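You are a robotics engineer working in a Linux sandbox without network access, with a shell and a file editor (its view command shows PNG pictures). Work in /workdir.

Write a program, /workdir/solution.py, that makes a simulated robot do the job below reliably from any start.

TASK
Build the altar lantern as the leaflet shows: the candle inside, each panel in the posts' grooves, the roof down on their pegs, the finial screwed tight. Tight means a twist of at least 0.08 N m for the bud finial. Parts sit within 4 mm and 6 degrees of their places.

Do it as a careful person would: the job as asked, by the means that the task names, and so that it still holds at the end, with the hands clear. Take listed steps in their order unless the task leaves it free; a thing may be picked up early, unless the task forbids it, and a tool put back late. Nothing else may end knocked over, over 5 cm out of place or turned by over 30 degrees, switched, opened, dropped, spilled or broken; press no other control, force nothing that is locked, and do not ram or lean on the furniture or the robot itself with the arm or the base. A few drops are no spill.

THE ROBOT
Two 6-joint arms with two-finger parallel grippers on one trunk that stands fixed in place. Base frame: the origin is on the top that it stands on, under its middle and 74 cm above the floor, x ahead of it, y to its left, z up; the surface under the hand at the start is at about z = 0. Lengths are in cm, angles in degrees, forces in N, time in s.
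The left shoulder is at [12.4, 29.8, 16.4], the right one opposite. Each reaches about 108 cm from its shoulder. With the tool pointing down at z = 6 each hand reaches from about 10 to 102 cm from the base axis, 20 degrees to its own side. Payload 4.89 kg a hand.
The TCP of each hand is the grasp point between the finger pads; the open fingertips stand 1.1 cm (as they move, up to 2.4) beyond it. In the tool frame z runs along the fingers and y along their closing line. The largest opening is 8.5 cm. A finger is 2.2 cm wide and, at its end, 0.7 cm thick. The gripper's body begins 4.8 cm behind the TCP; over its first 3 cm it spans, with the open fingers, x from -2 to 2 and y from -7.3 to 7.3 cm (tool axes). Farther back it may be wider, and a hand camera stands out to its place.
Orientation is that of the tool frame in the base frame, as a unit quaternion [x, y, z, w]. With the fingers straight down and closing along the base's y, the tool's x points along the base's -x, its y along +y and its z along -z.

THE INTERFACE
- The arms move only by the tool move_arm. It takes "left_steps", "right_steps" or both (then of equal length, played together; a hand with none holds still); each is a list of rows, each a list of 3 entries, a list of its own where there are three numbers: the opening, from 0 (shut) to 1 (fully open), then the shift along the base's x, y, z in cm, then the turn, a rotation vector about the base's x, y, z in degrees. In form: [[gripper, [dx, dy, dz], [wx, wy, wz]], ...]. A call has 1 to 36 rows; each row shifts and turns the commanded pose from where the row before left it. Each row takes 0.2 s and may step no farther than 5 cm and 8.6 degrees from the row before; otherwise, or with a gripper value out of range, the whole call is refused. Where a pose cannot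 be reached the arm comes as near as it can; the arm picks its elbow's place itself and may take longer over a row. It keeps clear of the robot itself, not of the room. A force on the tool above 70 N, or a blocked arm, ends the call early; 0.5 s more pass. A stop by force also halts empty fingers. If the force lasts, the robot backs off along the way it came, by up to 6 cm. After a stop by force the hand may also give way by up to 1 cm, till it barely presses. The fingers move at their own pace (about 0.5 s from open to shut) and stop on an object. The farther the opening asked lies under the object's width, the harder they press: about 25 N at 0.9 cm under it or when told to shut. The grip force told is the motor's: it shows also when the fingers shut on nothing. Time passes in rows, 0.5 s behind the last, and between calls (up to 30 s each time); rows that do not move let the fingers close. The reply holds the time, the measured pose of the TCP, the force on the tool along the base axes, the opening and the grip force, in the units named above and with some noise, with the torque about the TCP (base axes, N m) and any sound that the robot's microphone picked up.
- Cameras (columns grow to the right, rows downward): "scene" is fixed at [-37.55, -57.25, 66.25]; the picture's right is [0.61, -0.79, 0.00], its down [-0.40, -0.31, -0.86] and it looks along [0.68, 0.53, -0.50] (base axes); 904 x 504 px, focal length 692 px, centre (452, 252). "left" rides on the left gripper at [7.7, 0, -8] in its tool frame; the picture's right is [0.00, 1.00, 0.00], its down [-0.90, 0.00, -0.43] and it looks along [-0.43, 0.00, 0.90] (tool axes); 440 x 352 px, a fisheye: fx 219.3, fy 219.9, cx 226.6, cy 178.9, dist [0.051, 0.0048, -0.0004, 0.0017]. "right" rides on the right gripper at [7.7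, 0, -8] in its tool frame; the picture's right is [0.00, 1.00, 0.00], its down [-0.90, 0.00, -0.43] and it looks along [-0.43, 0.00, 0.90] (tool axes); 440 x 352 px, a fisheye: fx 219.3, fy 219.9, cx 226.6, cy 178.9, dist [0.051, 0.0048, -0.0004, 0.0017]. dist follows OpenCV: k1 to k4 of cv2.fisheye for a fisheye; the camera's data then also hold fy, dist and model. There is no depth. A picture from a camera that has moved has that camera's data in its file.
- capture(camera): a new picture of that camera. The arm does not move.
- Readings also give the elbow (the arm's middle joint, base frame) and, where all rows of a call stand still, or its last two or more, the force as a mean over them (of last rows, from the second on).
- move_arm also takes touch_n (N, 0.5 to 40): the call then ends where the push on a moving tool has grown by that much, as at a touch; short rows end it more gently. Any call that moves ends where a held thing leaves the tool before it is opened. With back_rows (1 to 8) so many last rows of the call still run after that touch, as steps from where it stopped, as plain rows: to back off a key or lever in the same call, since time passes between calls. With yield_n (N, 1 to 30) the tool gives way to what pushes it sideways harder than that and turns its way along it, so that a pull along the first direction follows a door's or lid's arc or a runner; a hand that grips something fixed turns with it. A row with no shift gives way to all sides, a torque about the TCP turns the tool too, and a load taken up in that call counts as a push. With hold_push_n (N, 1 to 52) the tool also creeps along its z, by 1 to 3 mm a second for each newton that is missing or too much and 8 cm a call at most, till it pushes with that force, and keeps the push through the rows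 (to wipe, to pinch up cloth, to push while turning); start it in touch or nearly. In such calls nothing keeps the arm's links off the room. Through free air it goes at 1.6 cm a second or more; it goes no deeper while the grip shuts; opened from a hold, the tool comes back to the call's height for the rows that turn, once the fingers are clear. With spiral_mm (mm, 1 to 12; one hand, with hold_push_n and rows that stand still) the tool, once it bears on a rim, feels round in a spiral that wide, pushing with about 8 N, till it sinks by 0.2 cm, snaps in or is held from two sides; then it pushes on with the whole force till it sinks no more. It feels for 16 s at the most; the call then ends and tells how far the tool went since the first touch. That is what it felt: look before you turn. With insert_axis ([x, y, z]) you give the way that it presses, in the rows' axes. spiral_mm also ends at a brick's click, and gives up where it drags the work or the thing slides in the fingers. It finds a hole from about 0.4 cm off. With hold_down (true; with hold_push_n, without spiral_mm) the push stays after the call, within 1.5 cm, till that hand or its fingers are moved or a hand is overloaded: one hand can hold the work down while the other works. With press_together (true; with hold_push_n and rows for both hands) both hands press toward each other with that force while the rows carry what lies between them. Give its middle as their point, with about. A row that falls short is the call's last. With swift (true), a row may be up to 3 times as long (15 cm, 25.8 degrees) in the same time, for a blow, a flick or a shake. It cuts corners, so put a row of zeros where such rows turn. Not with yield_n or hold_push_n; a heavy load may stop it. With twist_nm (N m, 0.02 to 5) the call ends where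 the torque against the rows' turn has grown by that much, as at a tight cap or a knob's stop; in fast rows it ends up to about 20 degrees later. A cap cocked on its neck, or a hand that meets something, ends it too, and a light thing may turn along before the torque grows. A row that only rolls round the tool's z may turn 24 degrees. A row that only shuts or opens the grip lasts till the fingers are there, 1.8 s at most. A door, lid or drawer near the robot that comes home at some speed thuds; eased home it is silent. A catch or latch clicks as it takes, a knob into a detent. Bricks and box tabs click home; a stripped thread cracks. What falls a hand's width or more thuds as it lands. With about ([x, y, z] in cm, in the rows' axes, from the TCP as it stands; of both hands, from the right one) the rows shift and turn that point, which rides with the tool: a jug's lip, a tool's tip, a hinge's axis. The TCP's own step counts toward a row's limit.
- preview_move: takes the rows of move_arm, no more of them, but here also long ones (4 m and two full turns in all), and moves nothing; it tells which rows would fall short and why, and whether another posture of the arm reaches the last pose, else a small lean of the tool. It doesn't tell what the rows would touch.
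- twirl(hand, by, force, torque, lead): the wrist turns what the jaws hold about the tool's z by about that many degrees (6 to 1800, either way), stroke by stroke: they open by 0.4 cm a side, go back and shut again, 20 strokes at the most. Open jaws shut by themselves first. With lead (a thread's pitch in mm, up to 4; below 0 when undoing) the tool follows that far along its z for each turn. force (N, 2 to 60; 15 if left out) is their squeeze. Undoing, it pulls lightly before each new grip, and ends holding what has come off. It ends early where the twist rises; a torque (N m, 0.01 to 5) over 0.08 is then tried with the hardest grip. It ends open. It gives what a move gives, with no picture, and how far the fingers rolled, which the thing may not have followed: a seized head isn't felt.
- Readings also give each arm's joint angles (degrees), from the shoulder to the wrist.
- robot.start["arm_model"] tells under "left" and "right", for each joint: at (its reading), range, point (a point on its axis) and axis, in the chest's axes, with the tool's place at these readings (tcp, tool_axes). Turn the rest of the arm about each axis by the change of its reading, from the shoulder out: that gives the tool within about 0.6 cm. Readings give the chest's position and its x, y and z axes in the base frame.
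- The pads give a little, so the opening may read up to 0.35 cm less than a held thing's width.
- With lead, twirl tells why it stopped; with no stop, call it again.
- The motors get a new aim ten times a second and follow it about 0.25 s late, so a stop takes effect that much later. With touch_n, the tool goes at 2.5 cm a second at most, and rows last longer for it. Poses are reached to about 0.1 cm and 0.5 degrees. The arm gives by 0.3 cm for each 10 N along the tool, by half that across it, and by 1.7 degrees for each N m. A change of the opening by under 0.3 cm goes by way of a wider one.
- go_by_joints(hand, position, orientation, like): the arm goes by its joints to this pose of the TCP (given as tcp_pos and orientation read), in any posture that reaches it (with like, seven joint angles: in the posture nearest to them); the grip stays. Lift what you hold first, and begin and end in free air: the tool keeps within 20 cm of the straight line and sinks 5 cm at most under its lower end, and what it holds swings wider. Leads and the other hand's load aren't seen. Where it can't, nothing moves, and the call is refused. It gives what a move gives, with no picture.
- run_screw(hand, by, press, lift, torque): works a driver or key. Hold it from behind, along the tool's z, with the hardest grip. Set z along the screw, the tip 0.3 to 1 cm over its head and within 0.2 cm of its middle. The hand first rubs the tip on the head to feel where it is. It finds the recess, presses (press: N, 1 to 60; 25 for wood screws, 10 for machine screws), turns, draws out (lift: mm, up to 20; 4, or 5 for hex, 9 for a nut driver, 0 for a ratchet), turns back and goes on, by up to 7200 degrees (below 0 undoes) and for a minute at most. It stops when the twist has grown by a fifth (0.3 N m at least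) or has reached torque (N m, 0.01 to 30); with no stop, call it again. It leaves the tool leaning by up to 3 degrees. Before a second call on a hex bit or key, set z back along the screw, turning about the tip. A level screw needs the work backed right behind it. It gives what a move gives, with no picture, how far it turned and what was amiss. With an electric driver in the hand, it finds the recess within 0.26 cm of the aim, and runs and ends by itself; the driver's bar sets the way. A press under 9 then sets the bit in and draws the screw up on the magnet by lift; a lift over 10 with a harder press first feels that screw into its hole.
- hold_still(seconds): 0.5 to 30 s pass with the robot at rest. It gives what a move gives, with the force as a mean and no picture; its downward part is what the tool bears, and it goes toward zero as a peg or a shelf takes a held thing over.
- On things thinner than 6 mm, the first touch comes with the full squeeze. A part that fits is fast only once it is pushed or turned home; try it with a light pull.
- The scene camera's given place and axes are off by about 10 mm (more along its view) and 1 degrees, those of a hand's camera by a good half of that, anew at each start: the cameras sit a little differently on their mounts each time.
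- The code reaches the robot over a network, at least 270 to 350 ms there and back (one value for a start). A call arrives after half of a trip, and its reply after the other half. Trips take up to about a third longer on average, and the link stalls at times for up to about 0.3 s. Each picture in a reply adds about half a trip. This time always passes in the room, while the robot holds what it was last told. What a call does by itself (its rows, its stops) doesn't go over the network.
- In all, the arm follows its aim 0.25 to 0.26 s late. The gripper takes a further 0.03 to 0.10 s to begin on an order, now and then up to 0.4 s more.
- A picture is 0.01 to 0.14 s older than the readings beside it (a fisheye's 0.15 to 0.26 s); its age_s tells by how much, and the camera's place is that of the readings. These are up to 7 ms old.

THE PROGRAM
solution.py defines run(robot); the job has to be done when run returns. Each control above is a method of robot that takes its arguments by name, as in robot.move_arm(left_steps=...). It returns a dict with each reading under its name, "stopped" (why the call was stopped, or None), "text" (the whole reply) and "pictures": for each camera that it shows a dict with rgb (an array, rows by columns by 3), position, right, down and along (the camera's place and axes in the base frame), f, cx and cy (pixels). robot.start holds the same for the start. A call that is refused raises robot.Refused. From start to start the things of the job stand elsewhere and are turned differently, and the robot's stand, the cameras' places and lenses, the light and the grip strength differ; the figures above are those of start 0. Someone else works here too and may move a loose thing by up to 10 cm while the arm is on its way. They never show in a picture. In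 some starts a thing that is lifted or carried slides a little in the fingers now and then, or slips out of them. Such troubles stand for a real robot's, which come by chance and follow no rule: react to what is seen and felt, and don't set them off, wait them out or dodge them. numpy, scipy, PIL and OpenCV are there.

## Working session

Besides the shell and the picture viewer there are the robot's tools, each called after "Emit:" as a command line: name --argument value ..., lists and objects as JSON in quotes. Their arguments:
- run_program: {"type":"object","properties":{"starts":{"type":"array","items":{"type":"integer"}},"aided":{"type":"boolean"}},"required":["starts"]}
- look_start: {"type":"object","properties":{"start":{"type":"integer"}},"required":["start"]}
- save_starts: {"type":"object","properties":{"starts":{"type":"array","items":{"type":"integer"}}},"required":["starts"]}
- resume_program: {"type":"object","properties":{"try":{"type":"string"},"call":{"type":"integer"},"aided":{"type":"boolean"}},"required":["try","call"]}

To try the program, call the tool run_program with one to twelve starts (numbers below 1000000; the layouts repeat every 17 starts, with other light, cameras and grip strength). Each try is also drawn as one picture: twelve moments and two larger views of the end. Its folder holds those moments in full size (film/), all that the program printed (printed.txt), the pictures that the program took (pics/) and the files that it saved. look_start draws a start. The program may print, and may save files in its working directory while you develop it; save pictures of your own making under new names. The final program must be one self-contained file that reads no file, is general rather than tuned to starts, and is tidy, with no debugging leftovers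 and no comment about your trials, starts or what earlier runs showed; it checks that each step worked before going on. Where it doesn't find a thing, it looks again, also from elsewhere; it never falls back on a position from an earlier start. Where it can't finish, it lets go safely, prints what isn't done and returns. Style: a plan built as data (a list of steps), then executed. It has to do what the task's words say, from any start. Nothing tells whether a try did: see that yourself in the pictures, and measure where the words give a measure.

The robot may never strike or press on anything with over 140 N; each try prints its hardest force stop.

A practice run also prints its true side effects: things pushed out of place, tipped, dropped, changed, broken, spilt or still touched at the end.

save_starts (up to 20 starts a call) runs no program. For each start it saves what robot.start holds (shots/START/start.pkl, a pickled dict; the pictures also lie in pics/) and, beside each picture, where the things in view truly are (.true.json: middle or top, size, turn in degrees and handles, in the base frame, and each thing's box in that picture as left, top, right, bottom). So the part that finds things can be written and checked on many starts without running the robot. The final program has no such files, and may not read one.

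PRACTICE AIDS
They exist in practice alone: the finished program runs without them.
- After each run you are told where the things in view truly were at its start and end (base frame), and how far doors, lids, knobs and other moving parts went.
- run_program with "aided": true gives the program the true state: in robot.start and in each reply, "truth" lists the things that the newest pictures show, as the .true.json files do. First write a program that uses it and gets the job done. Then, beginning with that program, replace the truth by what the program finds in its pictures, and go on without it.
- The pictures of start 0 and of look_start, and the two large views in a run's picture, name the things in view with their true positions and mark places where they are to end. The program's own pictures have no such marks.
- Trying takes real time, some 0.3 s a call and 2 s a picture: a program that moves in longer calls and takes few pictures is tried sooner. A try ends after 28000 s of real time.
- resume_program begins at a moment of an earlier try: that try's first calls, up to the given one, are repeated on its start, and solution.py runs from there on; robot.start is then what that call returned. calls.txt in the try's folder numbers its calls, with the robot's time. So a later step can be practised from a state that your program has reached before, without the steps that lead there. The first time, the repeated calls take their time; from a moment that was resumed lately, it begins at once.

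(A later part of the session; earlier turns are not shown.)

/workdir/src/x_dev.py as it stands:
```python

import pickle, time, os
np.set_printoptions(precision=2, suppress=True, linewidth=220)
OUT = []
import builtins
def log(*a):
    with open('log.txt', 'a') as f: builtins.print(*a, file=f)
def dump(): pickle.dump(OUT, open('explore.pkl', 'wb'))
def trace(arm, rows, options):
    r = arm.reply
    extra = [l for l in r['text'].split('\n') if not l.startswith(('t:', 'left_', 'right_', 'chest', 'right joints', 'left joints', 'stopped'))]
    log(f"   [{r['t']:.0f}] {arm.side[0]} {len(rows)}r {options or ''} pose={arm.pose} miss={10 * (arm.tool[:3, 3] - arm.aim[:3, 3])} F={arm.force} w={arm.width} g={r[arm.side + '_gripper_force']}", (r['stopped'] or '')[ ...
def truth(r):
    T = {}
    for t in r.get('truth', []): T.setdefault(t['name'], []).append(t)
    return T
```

```bash
cd /workdir && ls && cat build.sh && cat src/a_head.py src/b_arm.py
```

```text
build.sh
cal.pkl
cal1.py
data.py
dev.py
exp.py
exp_collect.py
lib.py
mont.py
ov.py
ovl.py
pics
runs
shots
solution.py
src
start0
t.py
t1.py
t2.py
t3.py
view
#!/bin/bash
# usage: build.sh [extra files]   (development build)
cd /workdir; cat src/[a-w]_*.py src/x_dev.py "$@" > solution.py; cat src/[a-w]_*.py src/x_dev.py > lib.py; python3 -c "import ast;ast.parse(open('/workdir/solution.py').read())"
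"""Builds the altar lantern. Lengths are in cm, angles in degrees, forces in N."""
import itertools

import cv2
import numpy as np
from scipy.ndimage import gaussian_filter1d
from scipy.spatial.distance import cdist
from scipy.spatial.transform import Rotation


# ---------------------------------------------------------------- geometry

UP = np.array([0.0, 0.0, 1.0])


def wrap(angle, period=360.0):
    return (angle + period / 2) % period - period / 2


def heading(angle):
    """Level unit vectors at these angles from the x axis."""
    a = np.radians(angle)
    return np.stack([np.cos(a), np.sin(a), np.zeros_like(a)], -1)


def bearing(v):
    return np.degrees(np.arctan2(v[..., 1], v[..., 0]))


def unit(v):
    return v / np.maximum(np.linalg.norm(v, axis=-1, keepdims=True), 1e-9)


def frame(place=(0, 0, 0), turn=(0, 0, 0)):
    """A rigid motion from a shift and a rotation vector."""
    T = np.eye(4)
    T[:3, :3] = Rotation.from_rotvec(turn, degrees=True).as_matrix()
    T[:3, 3] = place
    return T


def upright(x, y, z=0.0, yaw=0.0):
    return frame((x, y, z), (0, 0, yaw))


def apply(T, points):
    return np.asarray(points) @ T[:3, :3].T + T[:3, 3]


def turn_between(T_from, T_to):
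    """The rotation vector, in base axes, that takes one frame's axes to another's."""
    return Rotation.from_matrix(T_to[:3, :3] @ T_from[:3, :3].T).as_rotvec(degrees=True)


def tool_frames(poses):
    """Tool frames of poses (x, y, z, yaw, pitch); pitch swings the fingers away from the camera."""
    poses = np.asarray(poses, float)
    ahead = heading(poses[..., 3])
    pitch = np.radians(poses[..., 4])[..., None]
    T = np.zeros(poses.shape[:-1] + (4, 4))
    T[..., :3, 0] = -ahead * np.cos(pitch) - UP * np.sin(pitch)
    T[..., :3, 1] = heading(poses[..., 3] + 90)
    T[..., :3, 2] = ahead * np.sin(pitch) - UP * np.cos(pitch)
    T[..., :3, 3] = poses[..., :3]
    T[..., 3, 3] = 1
    return T


def pose_of(T):
    """The pose (x, y, z, yaw, pitch) nearest to a tool frame."""
    yaw = wrap(bearing(T[:3, 1]) - 90)
    pitch = np.degrees(np.arctan2(T[:3, 2] @ heading(yaw), -T[2, 2]))
    return np.array([*T[:3, 3], yaw, pitch])


def raised(pose, dz):
    return np.asarray(pose, float) + [0, 0, dz, 0, 0]


def chain(a, b, radius, count):
    """Spheres (x, y, z, r) that fill the capsules from points a to points b."""
    a, b = np.asarray(a, float), np.asarray(b, float)
    t = np.linspace(0, 1, count)[:, None]
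    centres = a[..., None, :] * (1 - t) + b[..., None, :] * t
    return np.concatenate([centres, np.full(centres.shape[:-1] + (1,), radius)], -1)


def sphere_gap(a, b):
    a, b = a.reshape(-1, 4), b.reshape(-1, 4)
    return (cdist(a[:, :3], b[:, :3]) - a[:, 3:] - b[:, 3]).min()


def column_gap(spheres, columns):
    """Least distance from spheres to upright cylinders (x, y, r, top) that stand on the bench."""
    s = spheres.reshape(-1, 4)
    if not len(columns):
        return np.inf
    aside = np.maximum(cdist(s[:, :2], columns[:, :2]) - columns[:, 2], 0)
    above = np.maximum(s[:, 2:3] - columns[:, 3], 0)
    return (np.hypot(aside, above) - s[:, 3:]).min()


# ---------------------------------------------------------------- the arms

FULL_OPENING = 8.5
CAMERA_AT = np.array([7.7, 0.0, -8.0])
CAMERA_TILT = 25.5
MAST = np.vstack([chain([0.5, 0, 1], [0.5, 0, 3], 5.2, 2), chain([-9, 0, 9.3], [7.2, 0, 9.3], 2.2, 10),
                  chain([1, 0, 10], [-15, 0, 88], 2.3, 24), [[-10, 0, 84, 8]]])


def fingertip(opening):
    """How far the fingertips stand beyond the TCP."""
    return np.sqrt(5.715 ** 2 - (opening / 2 - 0.5) ** 2) - 3.3


def hand_spheres(opening):
    """The gripper and its camera as spheres in the tool frame."""
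    y, z = opening / 2, fingertip(opening)
    finger = np.array([[0, y + 0.4, z - 1.0, 1.0], [0, y + 0.6, z - 2.8, 1.2], [0, y + 0.7, z - 5.5, 1.5],
                       [0, y + 2.3, z - 5.8, 1.2], [0, y / 2 + 3.6, z - 8.0, 1.8], [0, 4.2, -8.5, 2.2]])
    body = [[0, 0, -7.0, 2.2], [0, 0, -10.5, 3.9], [0, 0, -13, 3.9], [4.8, 0, -11.5, 2.0], [8.3, 0, -9.5, 2.8]]
    return np.vstack([finger, finger * [1, -1, 1, 1], body])


class Trouble(Exception):
    """A step did not go as planned."""


class Slipped(Trouble):
    """The held part left the fingers."""


class Arm:
    """One arm: its shape, its readings and its moves."""

    SHOULDER_Z, OFFSET, UPPER, FORE, WRIST, HAND = 16.4, 13.4, 42.5, 39.2, 10.0, 24.2

    def __init__(self, robot, side):
        self.robot, self.side = robot, side
        self.inward = 1 if side == 'right' else -1
        self.foot = np.array([*robot.start['arm_model'][side]['point'][0][:2], 0.0])
        self.bias = np.eye(4)
        self.mount = np.eye(4)
        self.load = np.zeros((0, 4))
        self.read(robot.start)
        self.aim = self.tool.copy()
        self.grip = min(self.width, FULL_OPENING)

    def read(self, reply):
        self.reading = np.eye(4)
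        self.reading[:3, :3] = Rotation.from_quat(reply[f'{self.side}_orientation']).as_matrix()
        self.reading[:3, 3] = reply[f'{self.side}_tcp_pos']
        self.tool = self.reading.copy()
        self.tool[:3, :3] = self.bias[:3, :3] @ self.reading[:3, :3]
        self.tool[:3, 3] += self.bias[:3, 3]
        self.force = np.array(reply[f'{self.side}_contact_force'])
        self.width = reply[f'{self.side}_width']
        self.reply = reply

    @property
    def pose(self):
        return pose_of(self.tool)

    def swing(self, poses):
        """The bearing of the arm's plane, and the wrist's distance along it."""
        T = tool_frames(poses)
        wrist = T[..., :3, 3] - self.HAND * T[..., :3, 2] - self.foot
        out = np.sqrt(np.maximum(wrist[..., 0] ** 2 + wrist[..., 1] ** 2 - self.OFFSET ** 2, 1e-6))
        return bearing(wrist) - self.inward * np.degrees(np.arctan2(self.OFFSET, out)), out

    def in_plane(self, swing, out, z, roll=0.0):
        """The pose with the fingers down, given by the arm's plane."""
        p = self.foot + out * heading(swing) + self.inward * self.OFFSET * heading(swing + 90)
        return np.array([p[0], p[1], z, swing + roll, 0.0])

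    def unwound(self, pose):
        """The same pose with the yaw that the wrist reaches without passing its end."""
        pose = np.array(pose, float)
        swing = self.swing(pose)[0]
        pose[3] = swing + wrap(pose[3] - swing)
        return pose

    def shape(self, poses, opening, load):
        """Spheres of the arm's root, its middle and its hand at these poses, and whether it reaches them."""
        poses = np.atleast_2d(poses)
        T = tool_frames(poses)
        along = T[:, :3, 2]
        swing, out = self.swing(poses)
        u, v = heading(swing), self.inward * heading(swing + 90)
        normal = np.cross(v, along)
        link = -self.inward * unit(normal)
        wrist = T[:, :3, 3] - self.HAND * along
        bend = wrist - self.WRIST * link
        hub = np.broadcast_to(self.foot + self.SHOULDER_Z * UP, u.shape)
        a, b = np.sum((bend - hub) * u, 1), bend[:, 2] - self.SHOULDER_Z
        fold = np.arccos(np.clip((a * a + b * b - self.UPPER ** 2 - self.FORE ** 2) / (2 * self.UPPER * self.FORE), -1, 1))
        lean = np.arctan2(a, b) - np.arctan2(self.FORE * np.sin(fold), self.UPPER + self.FORE * np.cos(fold))
        elbow = hub + self.UPPER * (np.sin(lean)[:, None] * u + np.cos(lean)[:, None] * UP)
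        roll = np.degrees(np.arccos(np.clip(-np.sum(T[:, :3, 0] * link, 1), -1, 1)))
        reached = ((fold > np.radians(14)) & (fold < np.radians(162)) & (roll < 168) & (out > 8)
                   & (np.linalg.norm(normal, axis=1) > 0.4))
        root = np.hstack([chain(hub - 13 * UP, hub - 7 * UP, 6.8, 2), chain(hub, hub + 15.5 * v, 6.1, 5),
                          chain(hub + 13.8 * v, elbow + 13.8 * v, 5.0, 11)])
        middle = np.hstack([chain(elbow, elbow + 14.7 * v, 5.8, 4), chain(elbow + 0.7 * v, bend - 12.7 * v, 4.0, 11),
                            chain(bend - 14.5 * v, bend, 4.0, 5), chain(bend - link, wrist, 4.0, 4),
                            chain(wrist - 2 * along, wrist + 9 * along, 4.0, 4)])
        local = np.vstack([hand_spheres(opening), load])
        hand = np.concatenate([np.einsum('nij,mj->nmi', T[:, :3, :3], local[:, :3]) + T[:, None, :3, 3],
                               np.broadcast_to(local[:, 3:], (len(T), len(local), 1))], -1)
        return root, middle, hand, reached

    def spheres(self):
        return np.hstack(self.shape(self.pose, self.width, self.load)[:3])[0]

    def clearance(self, poses, columns, spheres, opening, load):
        """How far the arm stays from these obstacles and from itself; very low where it can't reach."""
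        root, middle, hand, reached = self.shape(poses, opening, load)
        if not reached.all():
            return -100.0
        body = np.hstack([root, middle, hand])
        ends = np.hstack([middle[:, 12:], hand])
        own = np.linalg.norm(ends[:, :, None, :3] - root[:, None, :, :3], axis=-1) - ends[:, :, None, 3] - root[:, None, :, 3]
        return min(column_gap(body, columns), sphere_gap(body, spheres), own.min())

    def legs(self, start, goal, height, curved):
        """Poses a row apart that go up to a height, across (straight, or round the arm's foot) and down."""
        start, goal = self.unwound(start), self.unwound(goal)
        a, b = raised(start, max(height - start[2], 0)), raised(goal, max(height - goal[2], 0))
        poses = []
        for p, q, round_foot in ((start, a, False), (a, b, curved), (b, goal, False)):
            t = np.linspace(0, 1, 50)[:, None]
            dense = p + (q - p) * t
            if round_foot:
                ends = np.array([p[:3], q[:3]]) - self.foot
                angle, radius = bearing(ends), np.hypot(ends[:, 0], ends[:, 1])
                dense[:, :2] = (self.foot + (radius[0] + np.diff(radius) * t) * heading(angle[0] + np.diff(angle) * t[:, 0]))[:, :2]
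            steps = np.diff(dense, axis=0)
            rows = 49 * max(np.linalg.norm(steps[:, :3], axis=1).max() / 4.0, np.linalg.norm(steps[:, 3:], axis=1).max() / 7.5)
            if rows > 0.01:
                at = np.linspace(0, 49, int(np.ceil(rows)) + 1)[1:]
                poses += list(np.array([np.interp(at, np.arange(50), column) for column in dense.T]).T)
        return np.array(poses or [goal])

    def route(self, start, goal, columns, spheres, opening, load):
        """The lowest clear way between two poses, or else the clearest: (clearance, poses)."""
        ends = self.clearance([start, goal], columns, spheres, opening, load)
        best = (-100.0, None)
        if ends > -100:
            for height, curved in itertools.product([0, *np.arange(min(start[2], goal[2]) + 3, 50, 3)], (False, True)):
                poses = self.legs(start, goal, height, curved)
                room = self.clearance(poses, columns, spheres, opening, load)
                if room > best[0]:
                    best = (room, poses)
                if room >= min(2.5, ends - 0.2):
                    break
        return best

    def send(self, rows, **options):
        """Plays rows of (shift, turn) with the present grip; tells why they stopped, if they did."""
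        steps = [[self.grip / FULL_OPENING, [float(x) for x in shift], [float(x) for x in turn]] for shift, turn in rows]
        self.read(self.robot.move_arm(**{f'{self.side}_steps': steps}, **options))
        for shift, turn in rows:
            self.aim[:3, :3] = frame(turn=turn)[:3, :3] @ self.aim[:3, :3]
            self.aim[:3, 3] += shift
        trace(self, rows, options)
        return self.reply['stopped']

    def follow(self, poses, rest=1):
        """Moves through free air along poses a row apart."""
        frames = [self.aim, *tool_frames(poses)]
        rows = []
        for T, U in zip(frames, frames[1:]):
            shift, turn = U[:3, 3] - T[:3, 3], turn_between(T, U)
            count = int(max(np.linalg.norm(shift) / 4.9, np.linalg.norm(turn) / 8.4)) + 1
            rows += [(shift / count, turn / count)] * count
        rows += [(np.zeros(3), np.zeros(3))] * rest
        for first in range(0, len(rows), 36):
            stopped = self.send(rows[first:first + 36])
            if stopped:
                self.aim = self.tool.copy()
                raise Trouble(f'the {self.side} arm was stopped: {stopped}')
        miss = self.tool[:3, 3] - self.aim[:3, 3]
        twist = turn_between(self.aim, self.tool)
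        share = np.where(np.abs(miss) > 0.2, 1.0, 0.3)
        self.aim[:3, 3] += share * miss
        self.aim[:3, :3] = frame(turn=np.where(np.abs(twist) > 0.5, 1.0, 0.3) * twist)[:3, :3] @ self.aim[:3, :3]
        if np.linalg.norm(miss) > 1.5 or np.linalg.norm(twist) > 5:
            raise Trouble(f'the {self.side} arm fell short of its aim')
```

```bash
cd /workdir && cat src/c_shapes.py src/d_sight.py src/x_dev.py
```

```text
# ---------------------------------------------------------------- the kit's shapes

def polygon(corners):
    return heading(np.arange(corners) * 360.0 / corners)[:, :2]


def segment(first, last, inner):
    """An outline of an arc of the unit circle, closed through some inner points."""
    return np.vstack([heading(np.linspace(first, last, 7))[:, :2], inner])


def rectangle(length, width):
    return np.array([[1, -1], [1, 1], [-1, 1], [-1, -1]]) * [length / 2, width / 2]


class Solid:
    """A convex body: an outline scaled at each of its levels (z, scale), with points along its edges."""

    def __init__(self, paint, outline, levels, at=np.eye(4), weight=1.0):
        self.paint, self.weight = paint, weight
        rings = apply(at, [np.c_[outline * scale, np.full(len(outline), z)] for z, scale in levels])
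        after = np.roll(rings, -1, axis=1)
        sides = unit(np.cross(after[:-1] - rings[:-1], rings[1:] - rings[:-1]))
        normals = np.vstack([-at[:3, 2], sides.reshape(-1, 3), at[:3, 2]])
        anchors = np.vstack([rings[0, 0], rings[:-1].reshape(-1, 3), rings[-1, 0]])
        self.planes = np.c_[normals, -np.sum(normals * anchors, 1)]
        self.corners = rings.reshape(-1, 3)
        self.centre = self.corners.mean(0)
        self.radius = np.linalg.norm(self.corners - self.centre, axis=1).max()
        faces = np.concatenate([np.broadcast_to(normals[0], sides[:1].shape), sides,
                                np.broadcast_to(normals[-1], sides[:1].shape)])
        level = np.concatenate([rings, after, faces[:-1], faces[1:]], -1)
        rising = np.concatenate([rings[:-1], rings[1:], sides, np.roll(sides, 1, axis=1)], -1)
        marks = []
        for a, b, first, second in np.vstack([level.reshape(-1, 12), rising.reshape(-1, 12)]).reshape(-1, 4, 3):
            length = np.linalg.norm(b - a)
            if length > 0.08:
                count = max(int(length / 0.3), 1)
                marks += [[a + (b - a) * (k + 0.5) / count, (b - a) / length, first, second] for k in range(count)]
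        self.marks = np.array(marks)


ROUND, HEXAGON = polygon(24), polygon(6)
BASE_TOP, RACK_TOP, POST_CIRCLE = 3.2, 2.5, 6.6
TENON, POST_TOP, POST_LENGTH, PANEL_HEIGHT = 2.0, 12.0, 13.0, 10.0
KNOB_TOP, STUD_TOP = 5.1, 6.3

SHAPES = {
    'base': [Solid('walnut', HEXAGON, [(1.4, 8.5), (2.9, 8.7), (BASE_TOP, 8.35)]),
             Solid('brass', ROUND, [(3.5, 2.5), (3.8, 2.5)], weight=0),
             Solid('walnut', ROUND, [(BASE_TOP, 2.05), (3.81, 2.05)], weight=0),
             *[Solid('hollow', rectangle(0.85, 1.25), [(3.1, 1), (BASE_TOP + 0.005, 1)],
                     upright(*POST_CIRCLE * heading(a)[:2], 0, a), weight=3) for a in range(0, 360, 60)]],
    'candle': [Solid('wax', ROUND, [(0, 1.9), (4.4, 1.9)]),
               Solid('gilt', polygon(8), [(4.4, 0.3), (5.0, 0.45), (6.2, 0.05)], weight=0)],
    'post': [*[Solid('ebony', outline, [(TENON, 1), (POST_TOP, 1)])
               for outline in (segment(0, 101, [[0.37, 0]]), segment(-101, 0, [[0.37, 0]]), segment(139, 221, [[-0.37, 0]]))],
             Solid('hollow', polygon(12), [(TENON + 0.3, 0.8), (POST_TOP - 0.1, 0.8)], weight=0),
             Solid('ebony', rectangle(0.8, 1.2), [(0, 0.8), (0.15, 1), (TENON, 1)]),
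             Solid('ebony', polygon(8), [(POST_TOP - 0.2, 0.36), (12.55, 0.36), (POST_LENGTH, 0.14)])],
    'panel': [Solid('gilt', rectangle(5.8, 0.5), [(0, 1), (PANEL_HEIGHT, 1)])],
    'roof': [Solid('red', HEXAGON, [(1.0, 9.4), (1.2, 9.4), (3.6, 1.6)]),
             Solid('walnut', ROUND, [(3.5, 1.65), (KNOB_TOP, 1.65)]),
             Solid('brass', polygon(8), [(KNOB_TOP, 0.25), (STUD_TOP, 0.25)], weight=0)],
    'finial': [Solid('brass', ROUND, [(0, 1.25), (1.0, 1.38), (1.4, 1.2)]),
               Solid('brass', ROUND, [(1.4, 1.2), (2.2, 1.35), (3.0, 1.0), (4.1, 0.05)])],
    'post rack': [Solid('pine', rectangle(9.0, 13.5), [(0, 1), (RACK_TOP, 1)])],
    'panel rack': [Solid('pine', rectangle(7.5, 18.6), [(0, 1), (RACK_TOP, 1)])],
}


def finger_solids(opening):
    """The fingers and their links as the hand's camera sees them, in the tool frame."""
    y, z = opening / 2, fingertip(opening)
    boxes = [(2.3, y, y + 1.3, z - 4.0, z + 0.1), (3.0, y + 0.1, y + 2.2, z - 6.0, z - 2.2),
             (4.0, y + 0.1, y + 3.8, z - 7.0, z - 4.2), (4.0, 0.9, 7.3, -9.0, z - 6.0)]
    return [Solid('robot', rectangle(length, far - near), [(low, 1), (high, 1)], upright(0, sign * (near + far) / 2))
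            for length, near, far, low, high in boxes for sign in (-1, 1)]


class Part:
    """A rigid thing, placed in the frame of what carries it."""

    def __init__(self, kind, local, carrier=None, solids=None):
        self.kind, self.local, self.carrier = kind, local, carrier
        self.solids = SHAPES[kind] if solids is None else solids

    @property
    def pose(self):
        return self.local if self.carrier is None else self.carrier.pose @ self.local

    def rides_on(self, other):
        return self is other or (self.carrier is not None and self.carrier.rides_on(other))

    def hand_over(self, carrier):
        self.local = self.pose if carrier is None else np.linalg.inv(carrier.pose) @ self.pose
        self.carrier = carrier


# ---------------------------------------------------------------- seeing

# Colours (from above, from the side) as multiples of the bench's red, green and blue.
PAINTS = {
    'bench': [(1.0, 1.0, 1.0), (1.0, 1.0, 1.0)],
    'walnut': [(1.35, 0.72, 0.8), (0.6, 0.3, 0.3)],
    'ebony': [(1.1, 0.6, 0.7), (0.55, 0.25, 0.22)],
    'hollow': [(0.35, 0.14, 0.15), (0.25, 0.1, 0.1)],
    'pine': [(2.0, 1.3, 1.15), (1.2, 0.8, 0.65)],
    'gilt': [(2.0, 1.2, 0.7), (1.2, 0.6, 0.25)],
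    'brass': [(1.4, 0.8, 0.2), (1.0, 0.6, 0.15)],
    'red': [(1.9, 0.75, 0.65), (1.0, 0.35, 0.3)],
    'wax': [(2.3, 1.6, 1.7), (1.3, 0.95, 0.9)],
    'robot': [(np.nan,) * 3, (np.nan,) * 3],
}


def cast(eye, rays, parts):
    """How far rays from the eye go among these parts, and the colour that they meet."""
    depth = eye[2] / np.maximum(-rays[:, 2], 1e-3)
    colour = np.ones_like(rays)
    for part in parts:
        pose = part.pose
        origin, ways = (eye - pose[:3, 3]) @ pose[:3, :3], rays @ pose[:3, :3]
        for solid in part.solids:
            to = solid.centre - origin
            near = np.flatnonzero(to @ to - (ways @ to) ** 2 < solid.radius ** 2)
            if len(near):
                slope = ways[near] @ solid.planes[:, :3].T + 1e-12
                reach = -(solid.planes @ [*origin, 1]) / slope
                entry = np.where(slope < 0, reach, -np.inf)
                first = entry.max(1)
                hit = (first > 0) & (first < np.where(slope > 0, reach, np.inf).min(1)) & (first < depth[near])
                upward = solid.planes[entry[hit].argmax(1), :3] @ pose[2, :3] > 0.6
                depth[near[hit]] = first[hit]
                colour[near[hit]] = np.where(upward[:, None], *PAINTS[solid.paint])
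    return depth, colour


class View:
    """One picture of a hand's camera, with its colours as multiples of the bench's."""

    def __init__(self, picture, mount):
        rgb = picture['rgb'].astype(np.float32)
        red, green, blue = np.moveaxis(cv2.blur(rgb, (3, 3)), 2, 0)
        bench = (green > 1.12 * red) & (green > 1.05 * blue) & (green > 40)
        self.rgb = rgb / np.median(rgb[bench] if bench.sum() > 500 else rgb.reshape(-1, 3), 0).clip(1)
        self.focal = np.array([picture['f'], picture['fy']])
        self.middle = np.array([picture['cx'], picture['cy']])
        self.dist = picture['dist']
        self.given = np.eye(4)
        self.given[:3, :3] = Rotation.from_matrix(np.transpose([picture[k] for k in ('right', 'down', 'along')])).as_matrix()
        self.given[:3, 3] = picture['position']
        self.mount = mount
        self.blinds = []
        self.arms = np.zeros((0, 4))

    @property
    def pose(self):
        return self.given @ self.mount.local

    def project(self, points):
        pose = self.pose
        q = (points - pose[:3, 3]) @ pose[:3, :3]
        off = np.maximum(np.hypot(q[..., :1], q[..., 1:2]), 1e-9)
        angle = np.arctan2(off, q[..., 2:])
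        return self.middle + self.focal * angle * np.polyval([*self.dist[::-1], 1], angle ** 2) * q[..., :2] / off

    def shows(self, pixels, margin=3):
        inside = (pixels > margin) & (pixels < np.array(self.rgb.shape[1::-1]) - 1 - margin)
        return inside.all(-1) & (np.linalg.norm(pixels - self.middle, axis=-1) < 238 - margin)

    def sample(self, image, pixels):
        pixels = pixels.astype(np.float32)
        return cv2.remap(image, pixels[..., 0], pixels[..., 1], cv2.INTER_CUBIC, borderMode=cv2.BORDER_REPLICATE)

    def behind_arms(self, points):
        eye = self.pose[:3, 3]
        to = self.arms[:, :3] - eye
        along = unit(points - eye) @ to.T
        return ((np.sum(to * to, 1) - along ** 2 < self.arms[:, 3] ** 2) & (along > 0)
                & (along < np.linalg.norm(points - eye, axis=1)[:, None])).any(1)


class Edges:
    """The edges that some parts should show in a view, and the colour steps that are there across them."""

    STEP = 0.5

    def __init__(self, view, parts, scene, reach):
        self.view, self.parts = view, parts
        eye = view.pose[:3, 3]
        marks, owner, weight = [], [], []
        for index, part in enumerate(parts):
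            origin = apply(np.linalg.inv(part.pose), eye)
            for solid in part.solids:
                facing = np.einsum('nfk,nk->nf', solid.marks[:, 2:], origin - solid.marks[:, 0]) > 0
                sharp = np.sum(solid.marks[:, 2] * solid.marks[:, 3], 1) < 0.6
                drawn = solid.marks[((facing[:, 0] != facing[:, 1]) | (facing.all(1) & sharp)) & (solid.weight > 0)]
                marks.append(drawn[:, :2])
                owner += [index] * len(drawn)
                weight += [solid.weight] * len(drawn)
        marks, self.owner, self.weight = np.vstack(marks), np.array(owner), np.array(weight, float)
        self.local = marks[:, 0]
        points, along = self.points(), np.einsum('nij,nj->ni', self.poses()[:, :3, :3], marks[:, 1])
        rays, distance = unit(points - eye), np.linalg.norm(points - eye, axis=1)
        aside = unit(np.cross(rays, along)) * 0.7 / view.focal[0]
        depth, colour = cast(eye, unit(np.vstack([rays, rays + aside, rays - aside])), [*scene, *view.blinds])
        _, ahead, behind = np.split(colour, 3)
        self.pixels = view.project(points)
        run = view.project(points + 0.1 * along) - self.pixels
        self.normals = unit(run[:, ::-1] * [-1, 1])
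        self.normals *= np.sign(np.sum(self.normals * (view.project(points + aside) - self.pixels), 1))[:, None]
        step, shade = ahead - behind, unit(ahead + behind)
        probe = step - 0.75 * np.sum(step * shade, 1, keepdims=True) * shade
        contrast = np.nan_to_num(np.sum(step * probe, 1) / np.sum((ahead + behind) ** 2, 1))
        self.weight *= np.minimum(np.linalg.norm(run, axis=1) * 1.5, 1)
        keep = ((depth[:len(points)] > distance - 0.08) & (contrast > 0.004) & view.shows(self.pixels)
                & ~view.behind_arms(points))
        for name in ('local', 'owner', 'weight', 'pixels', 'normals'):
            setattr(self, name, getattr(self, name)[keep])
        self.offsets = np.arange(-reach, reach + 0.1, self.STEP)
        self.steps = np.zeros((0, len(self.offsets)))
        if keep.any():
            probe = (probe / np.sum(step * probe, 1, keepdims=True).clip(1e-6))[keep]
            line = self.pixels[:, None] + self.offsets[:, None] * self.normals[:, None]
            tangent = self.normals[:, None, ::-1] * [-1, 1]
            colours = sum(view.sample(view.rgb, line + k * tangent) for k in (-1, 0, 1)) / 3
            self.steps = gaussian_filter1d(np.einsum('nsk,nk->ns', colours, probe), 1.3, order=1, mode='nearest') / self.STEP

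    def poses(self):
        return np.array([part.pose for part in self.parts])[self.owner]

    def points(self):
        poses = self.poses()
        return np.einsum('nij,nj->ni', poses[:, :3, :3], self.local) + poses[:, :3, 3]

    def shifts(self):
        """How far the edges now lie from where they were first drawn, across themselves."""
        return np.sum((self.view.project(self.points()) - self.pixels) * self.normals, 1)

    def support(self, shifts):
        """How well the picture bears out each of several sets of shifts."""
        strength = self.steps.clip(0) / (self.steps.clip(0) + 0.12)
        index = np.rint((shifts - self.offsets[0]) / self.STEP).astype(int).clip(0, len(self.offsets) - 1)
        return strength[np.arange(len(strength)), index] @ self.weight

    def lock(self, shifts):
        """Ties each edge to the colour step nearest to these shifts."""
        before, here, after = self.steps[:, :-2], self.steps[:, 1:-1], self.steps[:, 2:]
        merit = np.where((here > before) & (here >= after), here, 0) * np.exp(-(self.offsets[1:-1] - shifts[:, None]) ** 2 / 4)
        at = np.arange(len(here)), merit.argmax(1)
        bend = np.minimum(before[at] - 2 * here[at] + after[at], -1e-9)
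        self.found = self.offsets[1:-1][at[1]] + self.STEP * (0.5 * (before[at] - after[at]) / bend).clip(-1, 1)
        self.trust = self.weight * (merit[at] > 1e-4) * (here[at] / 0.12).clip(0, 1) ** 2

    def agreement(self):
        """The weight of the edges that the picture shows where they now lie, and of them all."""
        return (np.sqrt(self.trust * self.weight) * (np.abs(self.found - self.shifts()) < 1.2)).sum(), self.weight.sum()


class Play:
    """How far some parts may be off: likely shifts and turns in each one's frame, about a point in it."""

    def __init__(self, *entries):
        self.entries = [(part, part.local @ frame(pivot), frame(-np.array(pivot)), np.array(spread, float))
                        for part, spread, pivot in entries]
        self.free = np.flatnonzero(np.concatenate([spread for *_, spread in self.entries]))
        self.now = np.zeros(len(self.free))

    def set(self, amounts):
        self.now = amounts
        every = np.zeros((len(self.entries), 6))
        every.flat[self.free] = amounts
        for (part, before, after, spread), amount in zip(self.entries, every):
            part.local = before @ frame(*np.split(amount * spread, 2)) @ after

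    def slopes(self, edges):
        """The edges' shifts, and how they change with each amount."""
        now, columns = self.now, []
        for nudge in [*np.eye(len(now)) * 1e-3, 0]:
            self.set(now + nudge)
            columns.append(np.concatenate([e.shifts() for e in edges]))
        return columns[-1], (np.array(columns[:-1]) - columns[-1]).T / 1e-3

    def hunt(self, edges):
        """Locks the edges of one view at the best of many trial poses."""
        shifts, slopes = self.slopes([edges])
        chance = np.random.default_rng(0)
        best = np.zeros((1, len(self.now)))
        for width, count in ((1.2, 3000), (0.3, 1000), (0.1, 600), (0.03, 400)):
            trials = np.vstack([best, best[chance.integers(len(best), size=count)] + chance.normal(0, width, (count, len(self.now)))])
            merit = edges.support(shifts + trials @ slopes.T) * np.exp(-0.01 * np.sum(trials ** 2, 1))
            best = trials[np.argsort(-merit)[:count // 200]]
        edges.lock(shifts + slopes @ best[0])
        return best[0]

    def solve(self, edges, widths):
        """Fits the amounts to locked edges, heeding less and less those that lie far off."""
        found, trust = np.concatenate([e.found for e in edges]), np.concatenate([e.trust for e in edges])
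        for width in widths:
            shifts, slopes = self.slopes(edges)
            change = np.zeros_like(self.now)
            for _ in range(5):
                heed = trust / (1 + ((found - shifts - slopes @ change) / width) ** 2) ** 2
                change = np.linalg.solve(slopes.T @ (heed[:, None] * slopes) + np.eye(len(change)),
                                         slopes.T @ (heed * (found - shifts)) - self.now)
            self.set(self.now + change)


def refine(views, parts, scene, play, rounds=2):
    """Fits poses that are nearly right to the edges in some views; tells what share of them agrees, and of how many."""
    for _ in range(rounds):
        edges = [Edges(view, parts, scene, 5) for view in views]
        for e in edges:
            e.lock(np.zeros(len(e.weight)))
        play.solve(edges, (2.0, 1.0))
    agreed, total = np.sum([e.agreement() for e in edges], 0)
    return agreed / max(total, 1), total


def track(view, parts, scene, play, reach=16):
    """Fits poses that may be off by some pixels to the edges in one view."""
    edges = Edges(view, parts, scene, reach)
    if len(edges.weight):
        play.set(play.hunt(edges))
    return refine([view], parts, scene, play)

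import pickle, time, os
np.set_printoptions(precision=2, suppress=True, linewidth=220)
OUT = []
import builtins
def log(*a):
    with open('log.txt', 'a') as f: builtins.print(*a, file=f)
def dump(): pickle.dump(OUT, open('explore.pkl', 'wb'))
def trace(arm, rows, options):
    r = arm.reply
    extra = [l for l in r['text'].split('\n') if not l.startswith(('t:', 'left_', 'right_', 'chest', 'right joints', 'left joints', 'stopped'))]
    log(f"   [{r['t']:.0f}] {arm.side[0]} {len(rows)}r {options or ''} pose={arm.pose} miss={10 * (arm.tool[:3, 3] - arm.aim[:3, 3])} F={arm.force} w={arm.width} g={r[arm.side + '_gripper_force']}", (r['stopped'] or '')[:150], extra or '')
def truth(r):
    T = {}
    for t in r.get('truth', []): T.setdefault(t['name'], []).append(t)
    return T
```

```bash
cd /workdir && cat data.py ovl.py t3.py mont.py
```

```text
import pickle, glob, re, numpy as np
RUNS = {int(re.search(r'start(\d+)', d).group(1)): d for d in sorted(glob.glob('/workdir/runs/008_*') + glob.glob('/workdir/runs/009_*') + glob.glob('/workdir/runs/010_*'))}
def load(s): return pickle.load(open(RUNS[s] + '/explore.pkl', 'rb'))
def truths(O):
    T = {}
    for o in O:
        t = {}
        for x in o['truth']: t.setdefault(x['name'], []).append(x)
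        for n, l in t.items():
            if len(l) >= len(T.get(n, [])): T[n] = l
    return T
from lib import *
from mont import mont
from data import *
t_ = np.radians(25.5)
NOM = np.eye(4); NOM[:3,0]=[0,1,0]; NOM[:3,1]=[-np.cos(t_),0,-np.sin(t_)]; NOM[:3,2]=[-np.sin(t_),0,np.cos(t_)]; NOM[:3,3]=[7.7,0.02,-8.02]
def mkview(o, mounts):
    v = View(o['pic'], mounts[o['side']]); v.tag = o['tag']; v.side = o['side']; v.raw = o['pic']['rgb']
    v.tool = v.given @ np.linalg.inv(NOM); v.width = o['reply'][o['side'] + '_width']
    v.blinds = [Part('hand', v.tool, solids=finger_solids(v.width))]
    return v
def newmounts(): return {s: Part('mount', np.eye(4), solids=[]) for s in ('left', 'right')}
def six(T): return np.r_[T[:3, 3], Rotation.from_matrix(T[:3, :3]).as_rotvec(degrees=True)]
def xyw(T): return np.r_[T[:2, 3], bearing(T[:3, 0])]
def truthparts(T):
    P = {}
    for k, n in (('base', 'lantern base'), ('candle', 'battery candle'), ('roof', 'lantern roof'), ('finial', 'bud finial')):
        if n in T: t = T[n][0]; P[k] = Part(k, upright(*t['centre'][:2], 0, t['yaw']))
    scene = list(P.values())
    for k, n, slots in (('post', 'lantern post', [(i * 2.3, j * 4.5, 0.5) for i in (-1, 1) for j in (-1, 0, 1)]), ('panel', 'pierced panel', [(0, -7.5 + 3 * j, 0.4) for j in range(6)])):
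        C = np.array([t['centre'] for t in T[n]]); c = C.mean(0); yaw = np.mean([t['yaw'] for t in T[n]])
        S = apply(upright(0, 0, 0, yaw), slots); m = cdist(C - c, S * [1, 1, 0]).argmin(1); D = C - c
        yaw += np.degrees(np.sum(S[m, 0] * D[:, 1] - S[m, 1] * D[:, 0]) / np.sum(S[m, :2] ** 2))
        r = P[k + ' rack'] = Part(k + ' rack', upright(c[0], c[1], 0, yaw)); scene += [r] + [Part(k, frame(s), r) for s in slots]
    return P, scene
def group(root, scene): return [p for p in scene if p.rides_on(root)]
def show(view, parts, scene, scale=5, box=560, gain=1.3):
    im = cv2.resize(np.clip((view.raw[:, :, ::-1] / 255.) ** 0.8 * 255 * gain, 0, 255).astype(np.uint8), None, fx=scale, fy=scale, interpolation=cv2.INTER_CUBIC)
    e = Edges(view, parts, scene, 5)
    if not len(e.weight): return cv2.resize(im, (box, box))
    e.lock(np.zeros(len(e.weight))); S = lambda u: tuple(np.round(((u + 0.5) * scale - 0.5) * 4).astype(int))
    h = np.ptp(e.pixels, axis=0).max() / 2 * 1.15 * scale; rad = int(max(4, 5 * 2 * h / box))
    for u, n, f, t in zip(e.pixels, e.normals, e.found, e.trust / e.weight):
        cv2.circle(im, S(u), rad, (255, 255, 0) if t > 0.3 and abs(f) < 1.2 else (0, 0, 255), -1, cv2.LINE_AA, 2)
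        if t > 0.3: cv2.line(im, S(u), S(u + n * f), (255, 255, 255), 1, cv2.LINE_AA, 2)
    c = (e.pixels.min(0) + e.pixels.max(0)) / 2 * scale
    M = np.array([[box / 2 / h, 0, box / 2 - c[0] * box / 2 / h], [0, box / 2 / h, box / 2 - c[1] * box / 2 / h]])
    return cv2.warpAffine(cv2.GaussianBlur(im, (0, 0), max(0.3, 0.4 * 2 * h / box)), M, (box, box))
FLAT = lambda s, a: (s, s, 0, 0, 0, a)
O3 = (0, 0, 0)
def calibrate(V, P, scene, mounts, kinds=('base',)):
    E = []; b = P['base']
    for v in V:
        e = Edges(v, [b], scene, 24); pl = Play((b, (0.8, 0.8, 0.6, 0, 0, 2.5), O3)); pl.hunt(e); pl.set(pl.now * 0); E.append(e)
    pl = Play(*[(m, (0.6, 0.6, 0.8, 0.6, 0.6, 0.6), O3) for m in mounts.values()], *[(P[k], FLAT(1, 3), O3) for k in kinds])
    pl.solve(E, (20, 8, 3, 1.5))
    return refine(V, [p for k in kinds for p in group(P[k], scene)], scene, pl)
from ovl import *
import time, sys
CAL = {}
for s in sorted(RUNS):
    O = load(s); mounts = newmounts(); P, scene = truthparts(truths(O)); t0 = time.time()
    V = [mkview(o, mounts) for o in O]; B = [v for v in V if v.tag == 'base']; T0 = xyw(P['base'].pose)
    q = calibrate(B, P, scene, mounts)
    CAL[s] = {k: m.local for k, m in mounts.items()}
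    b = P['base']; keep = b.local; err = []
    for v in B:
        track(v, [b], scene, Play((b, FLAT(0.4, 3), O3))); err.append(xyw(b.pose) - xyw(keep)); b.local = keep
    print(s, len(B), 'q %.2f' % q[0], 'base-truth', (xyw(b.pose) - T0), 'L', six(mounts['left'].local), 'R', six(mounts['right'].local), 'scatter mm', np.sqrt(np.mean(np.square(err), 0)) * [10, 10, 1], '%.1fs' % (time.time() - t0))
    if s in (21, 22): mont([show(v, [b], scene) for v in B[:3]], f'view/c{s}.png', 1, 3)
pickle.dump(CAL, open('cal.pkl', 'wb'))
mont(['view/c21.png', 'view/c22.png'], 'view/a.png', 1, 1)
import sys, cv2, numpy as np
def mont(files, out, scale=2, cols=2, rot=False):
    ims=[]
    for f in files:
        im=cv2.imread(f) if isinstance(f,str) else f
        if rot: im=im[::-1,::-1]
        im=cv2.resize(im,None,fx=scale,fy=scale,interpolation=cv2.INTER_CUBIC)
        if isinstance(f,str): cv2.putText(im,f.split('/')[-1],(5,18),0,0.6,(0,255,255),1)
        ims.append(im)
    h=max(i.shape[0] for i in ims); w=max(i.shape[1] for i in ims)
    rows=(len(ims)+cols-1)//cols
    M=np.zeros((rows*h,cols*w,3),np.uint8)
    for k,im in enumerate(ims):
        M[(k//cols)*h:(k//cols)*h+im.shape[0],(k%cols)*w:(k%cols)*w+im.shape[1]]=im
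    cv2.imwrite(out,M)
if __name__=='__main__':
    mont(sys.argv[4:],sys.argv[1],float(sys.argv[2]),int(sys.argv[3]))
```

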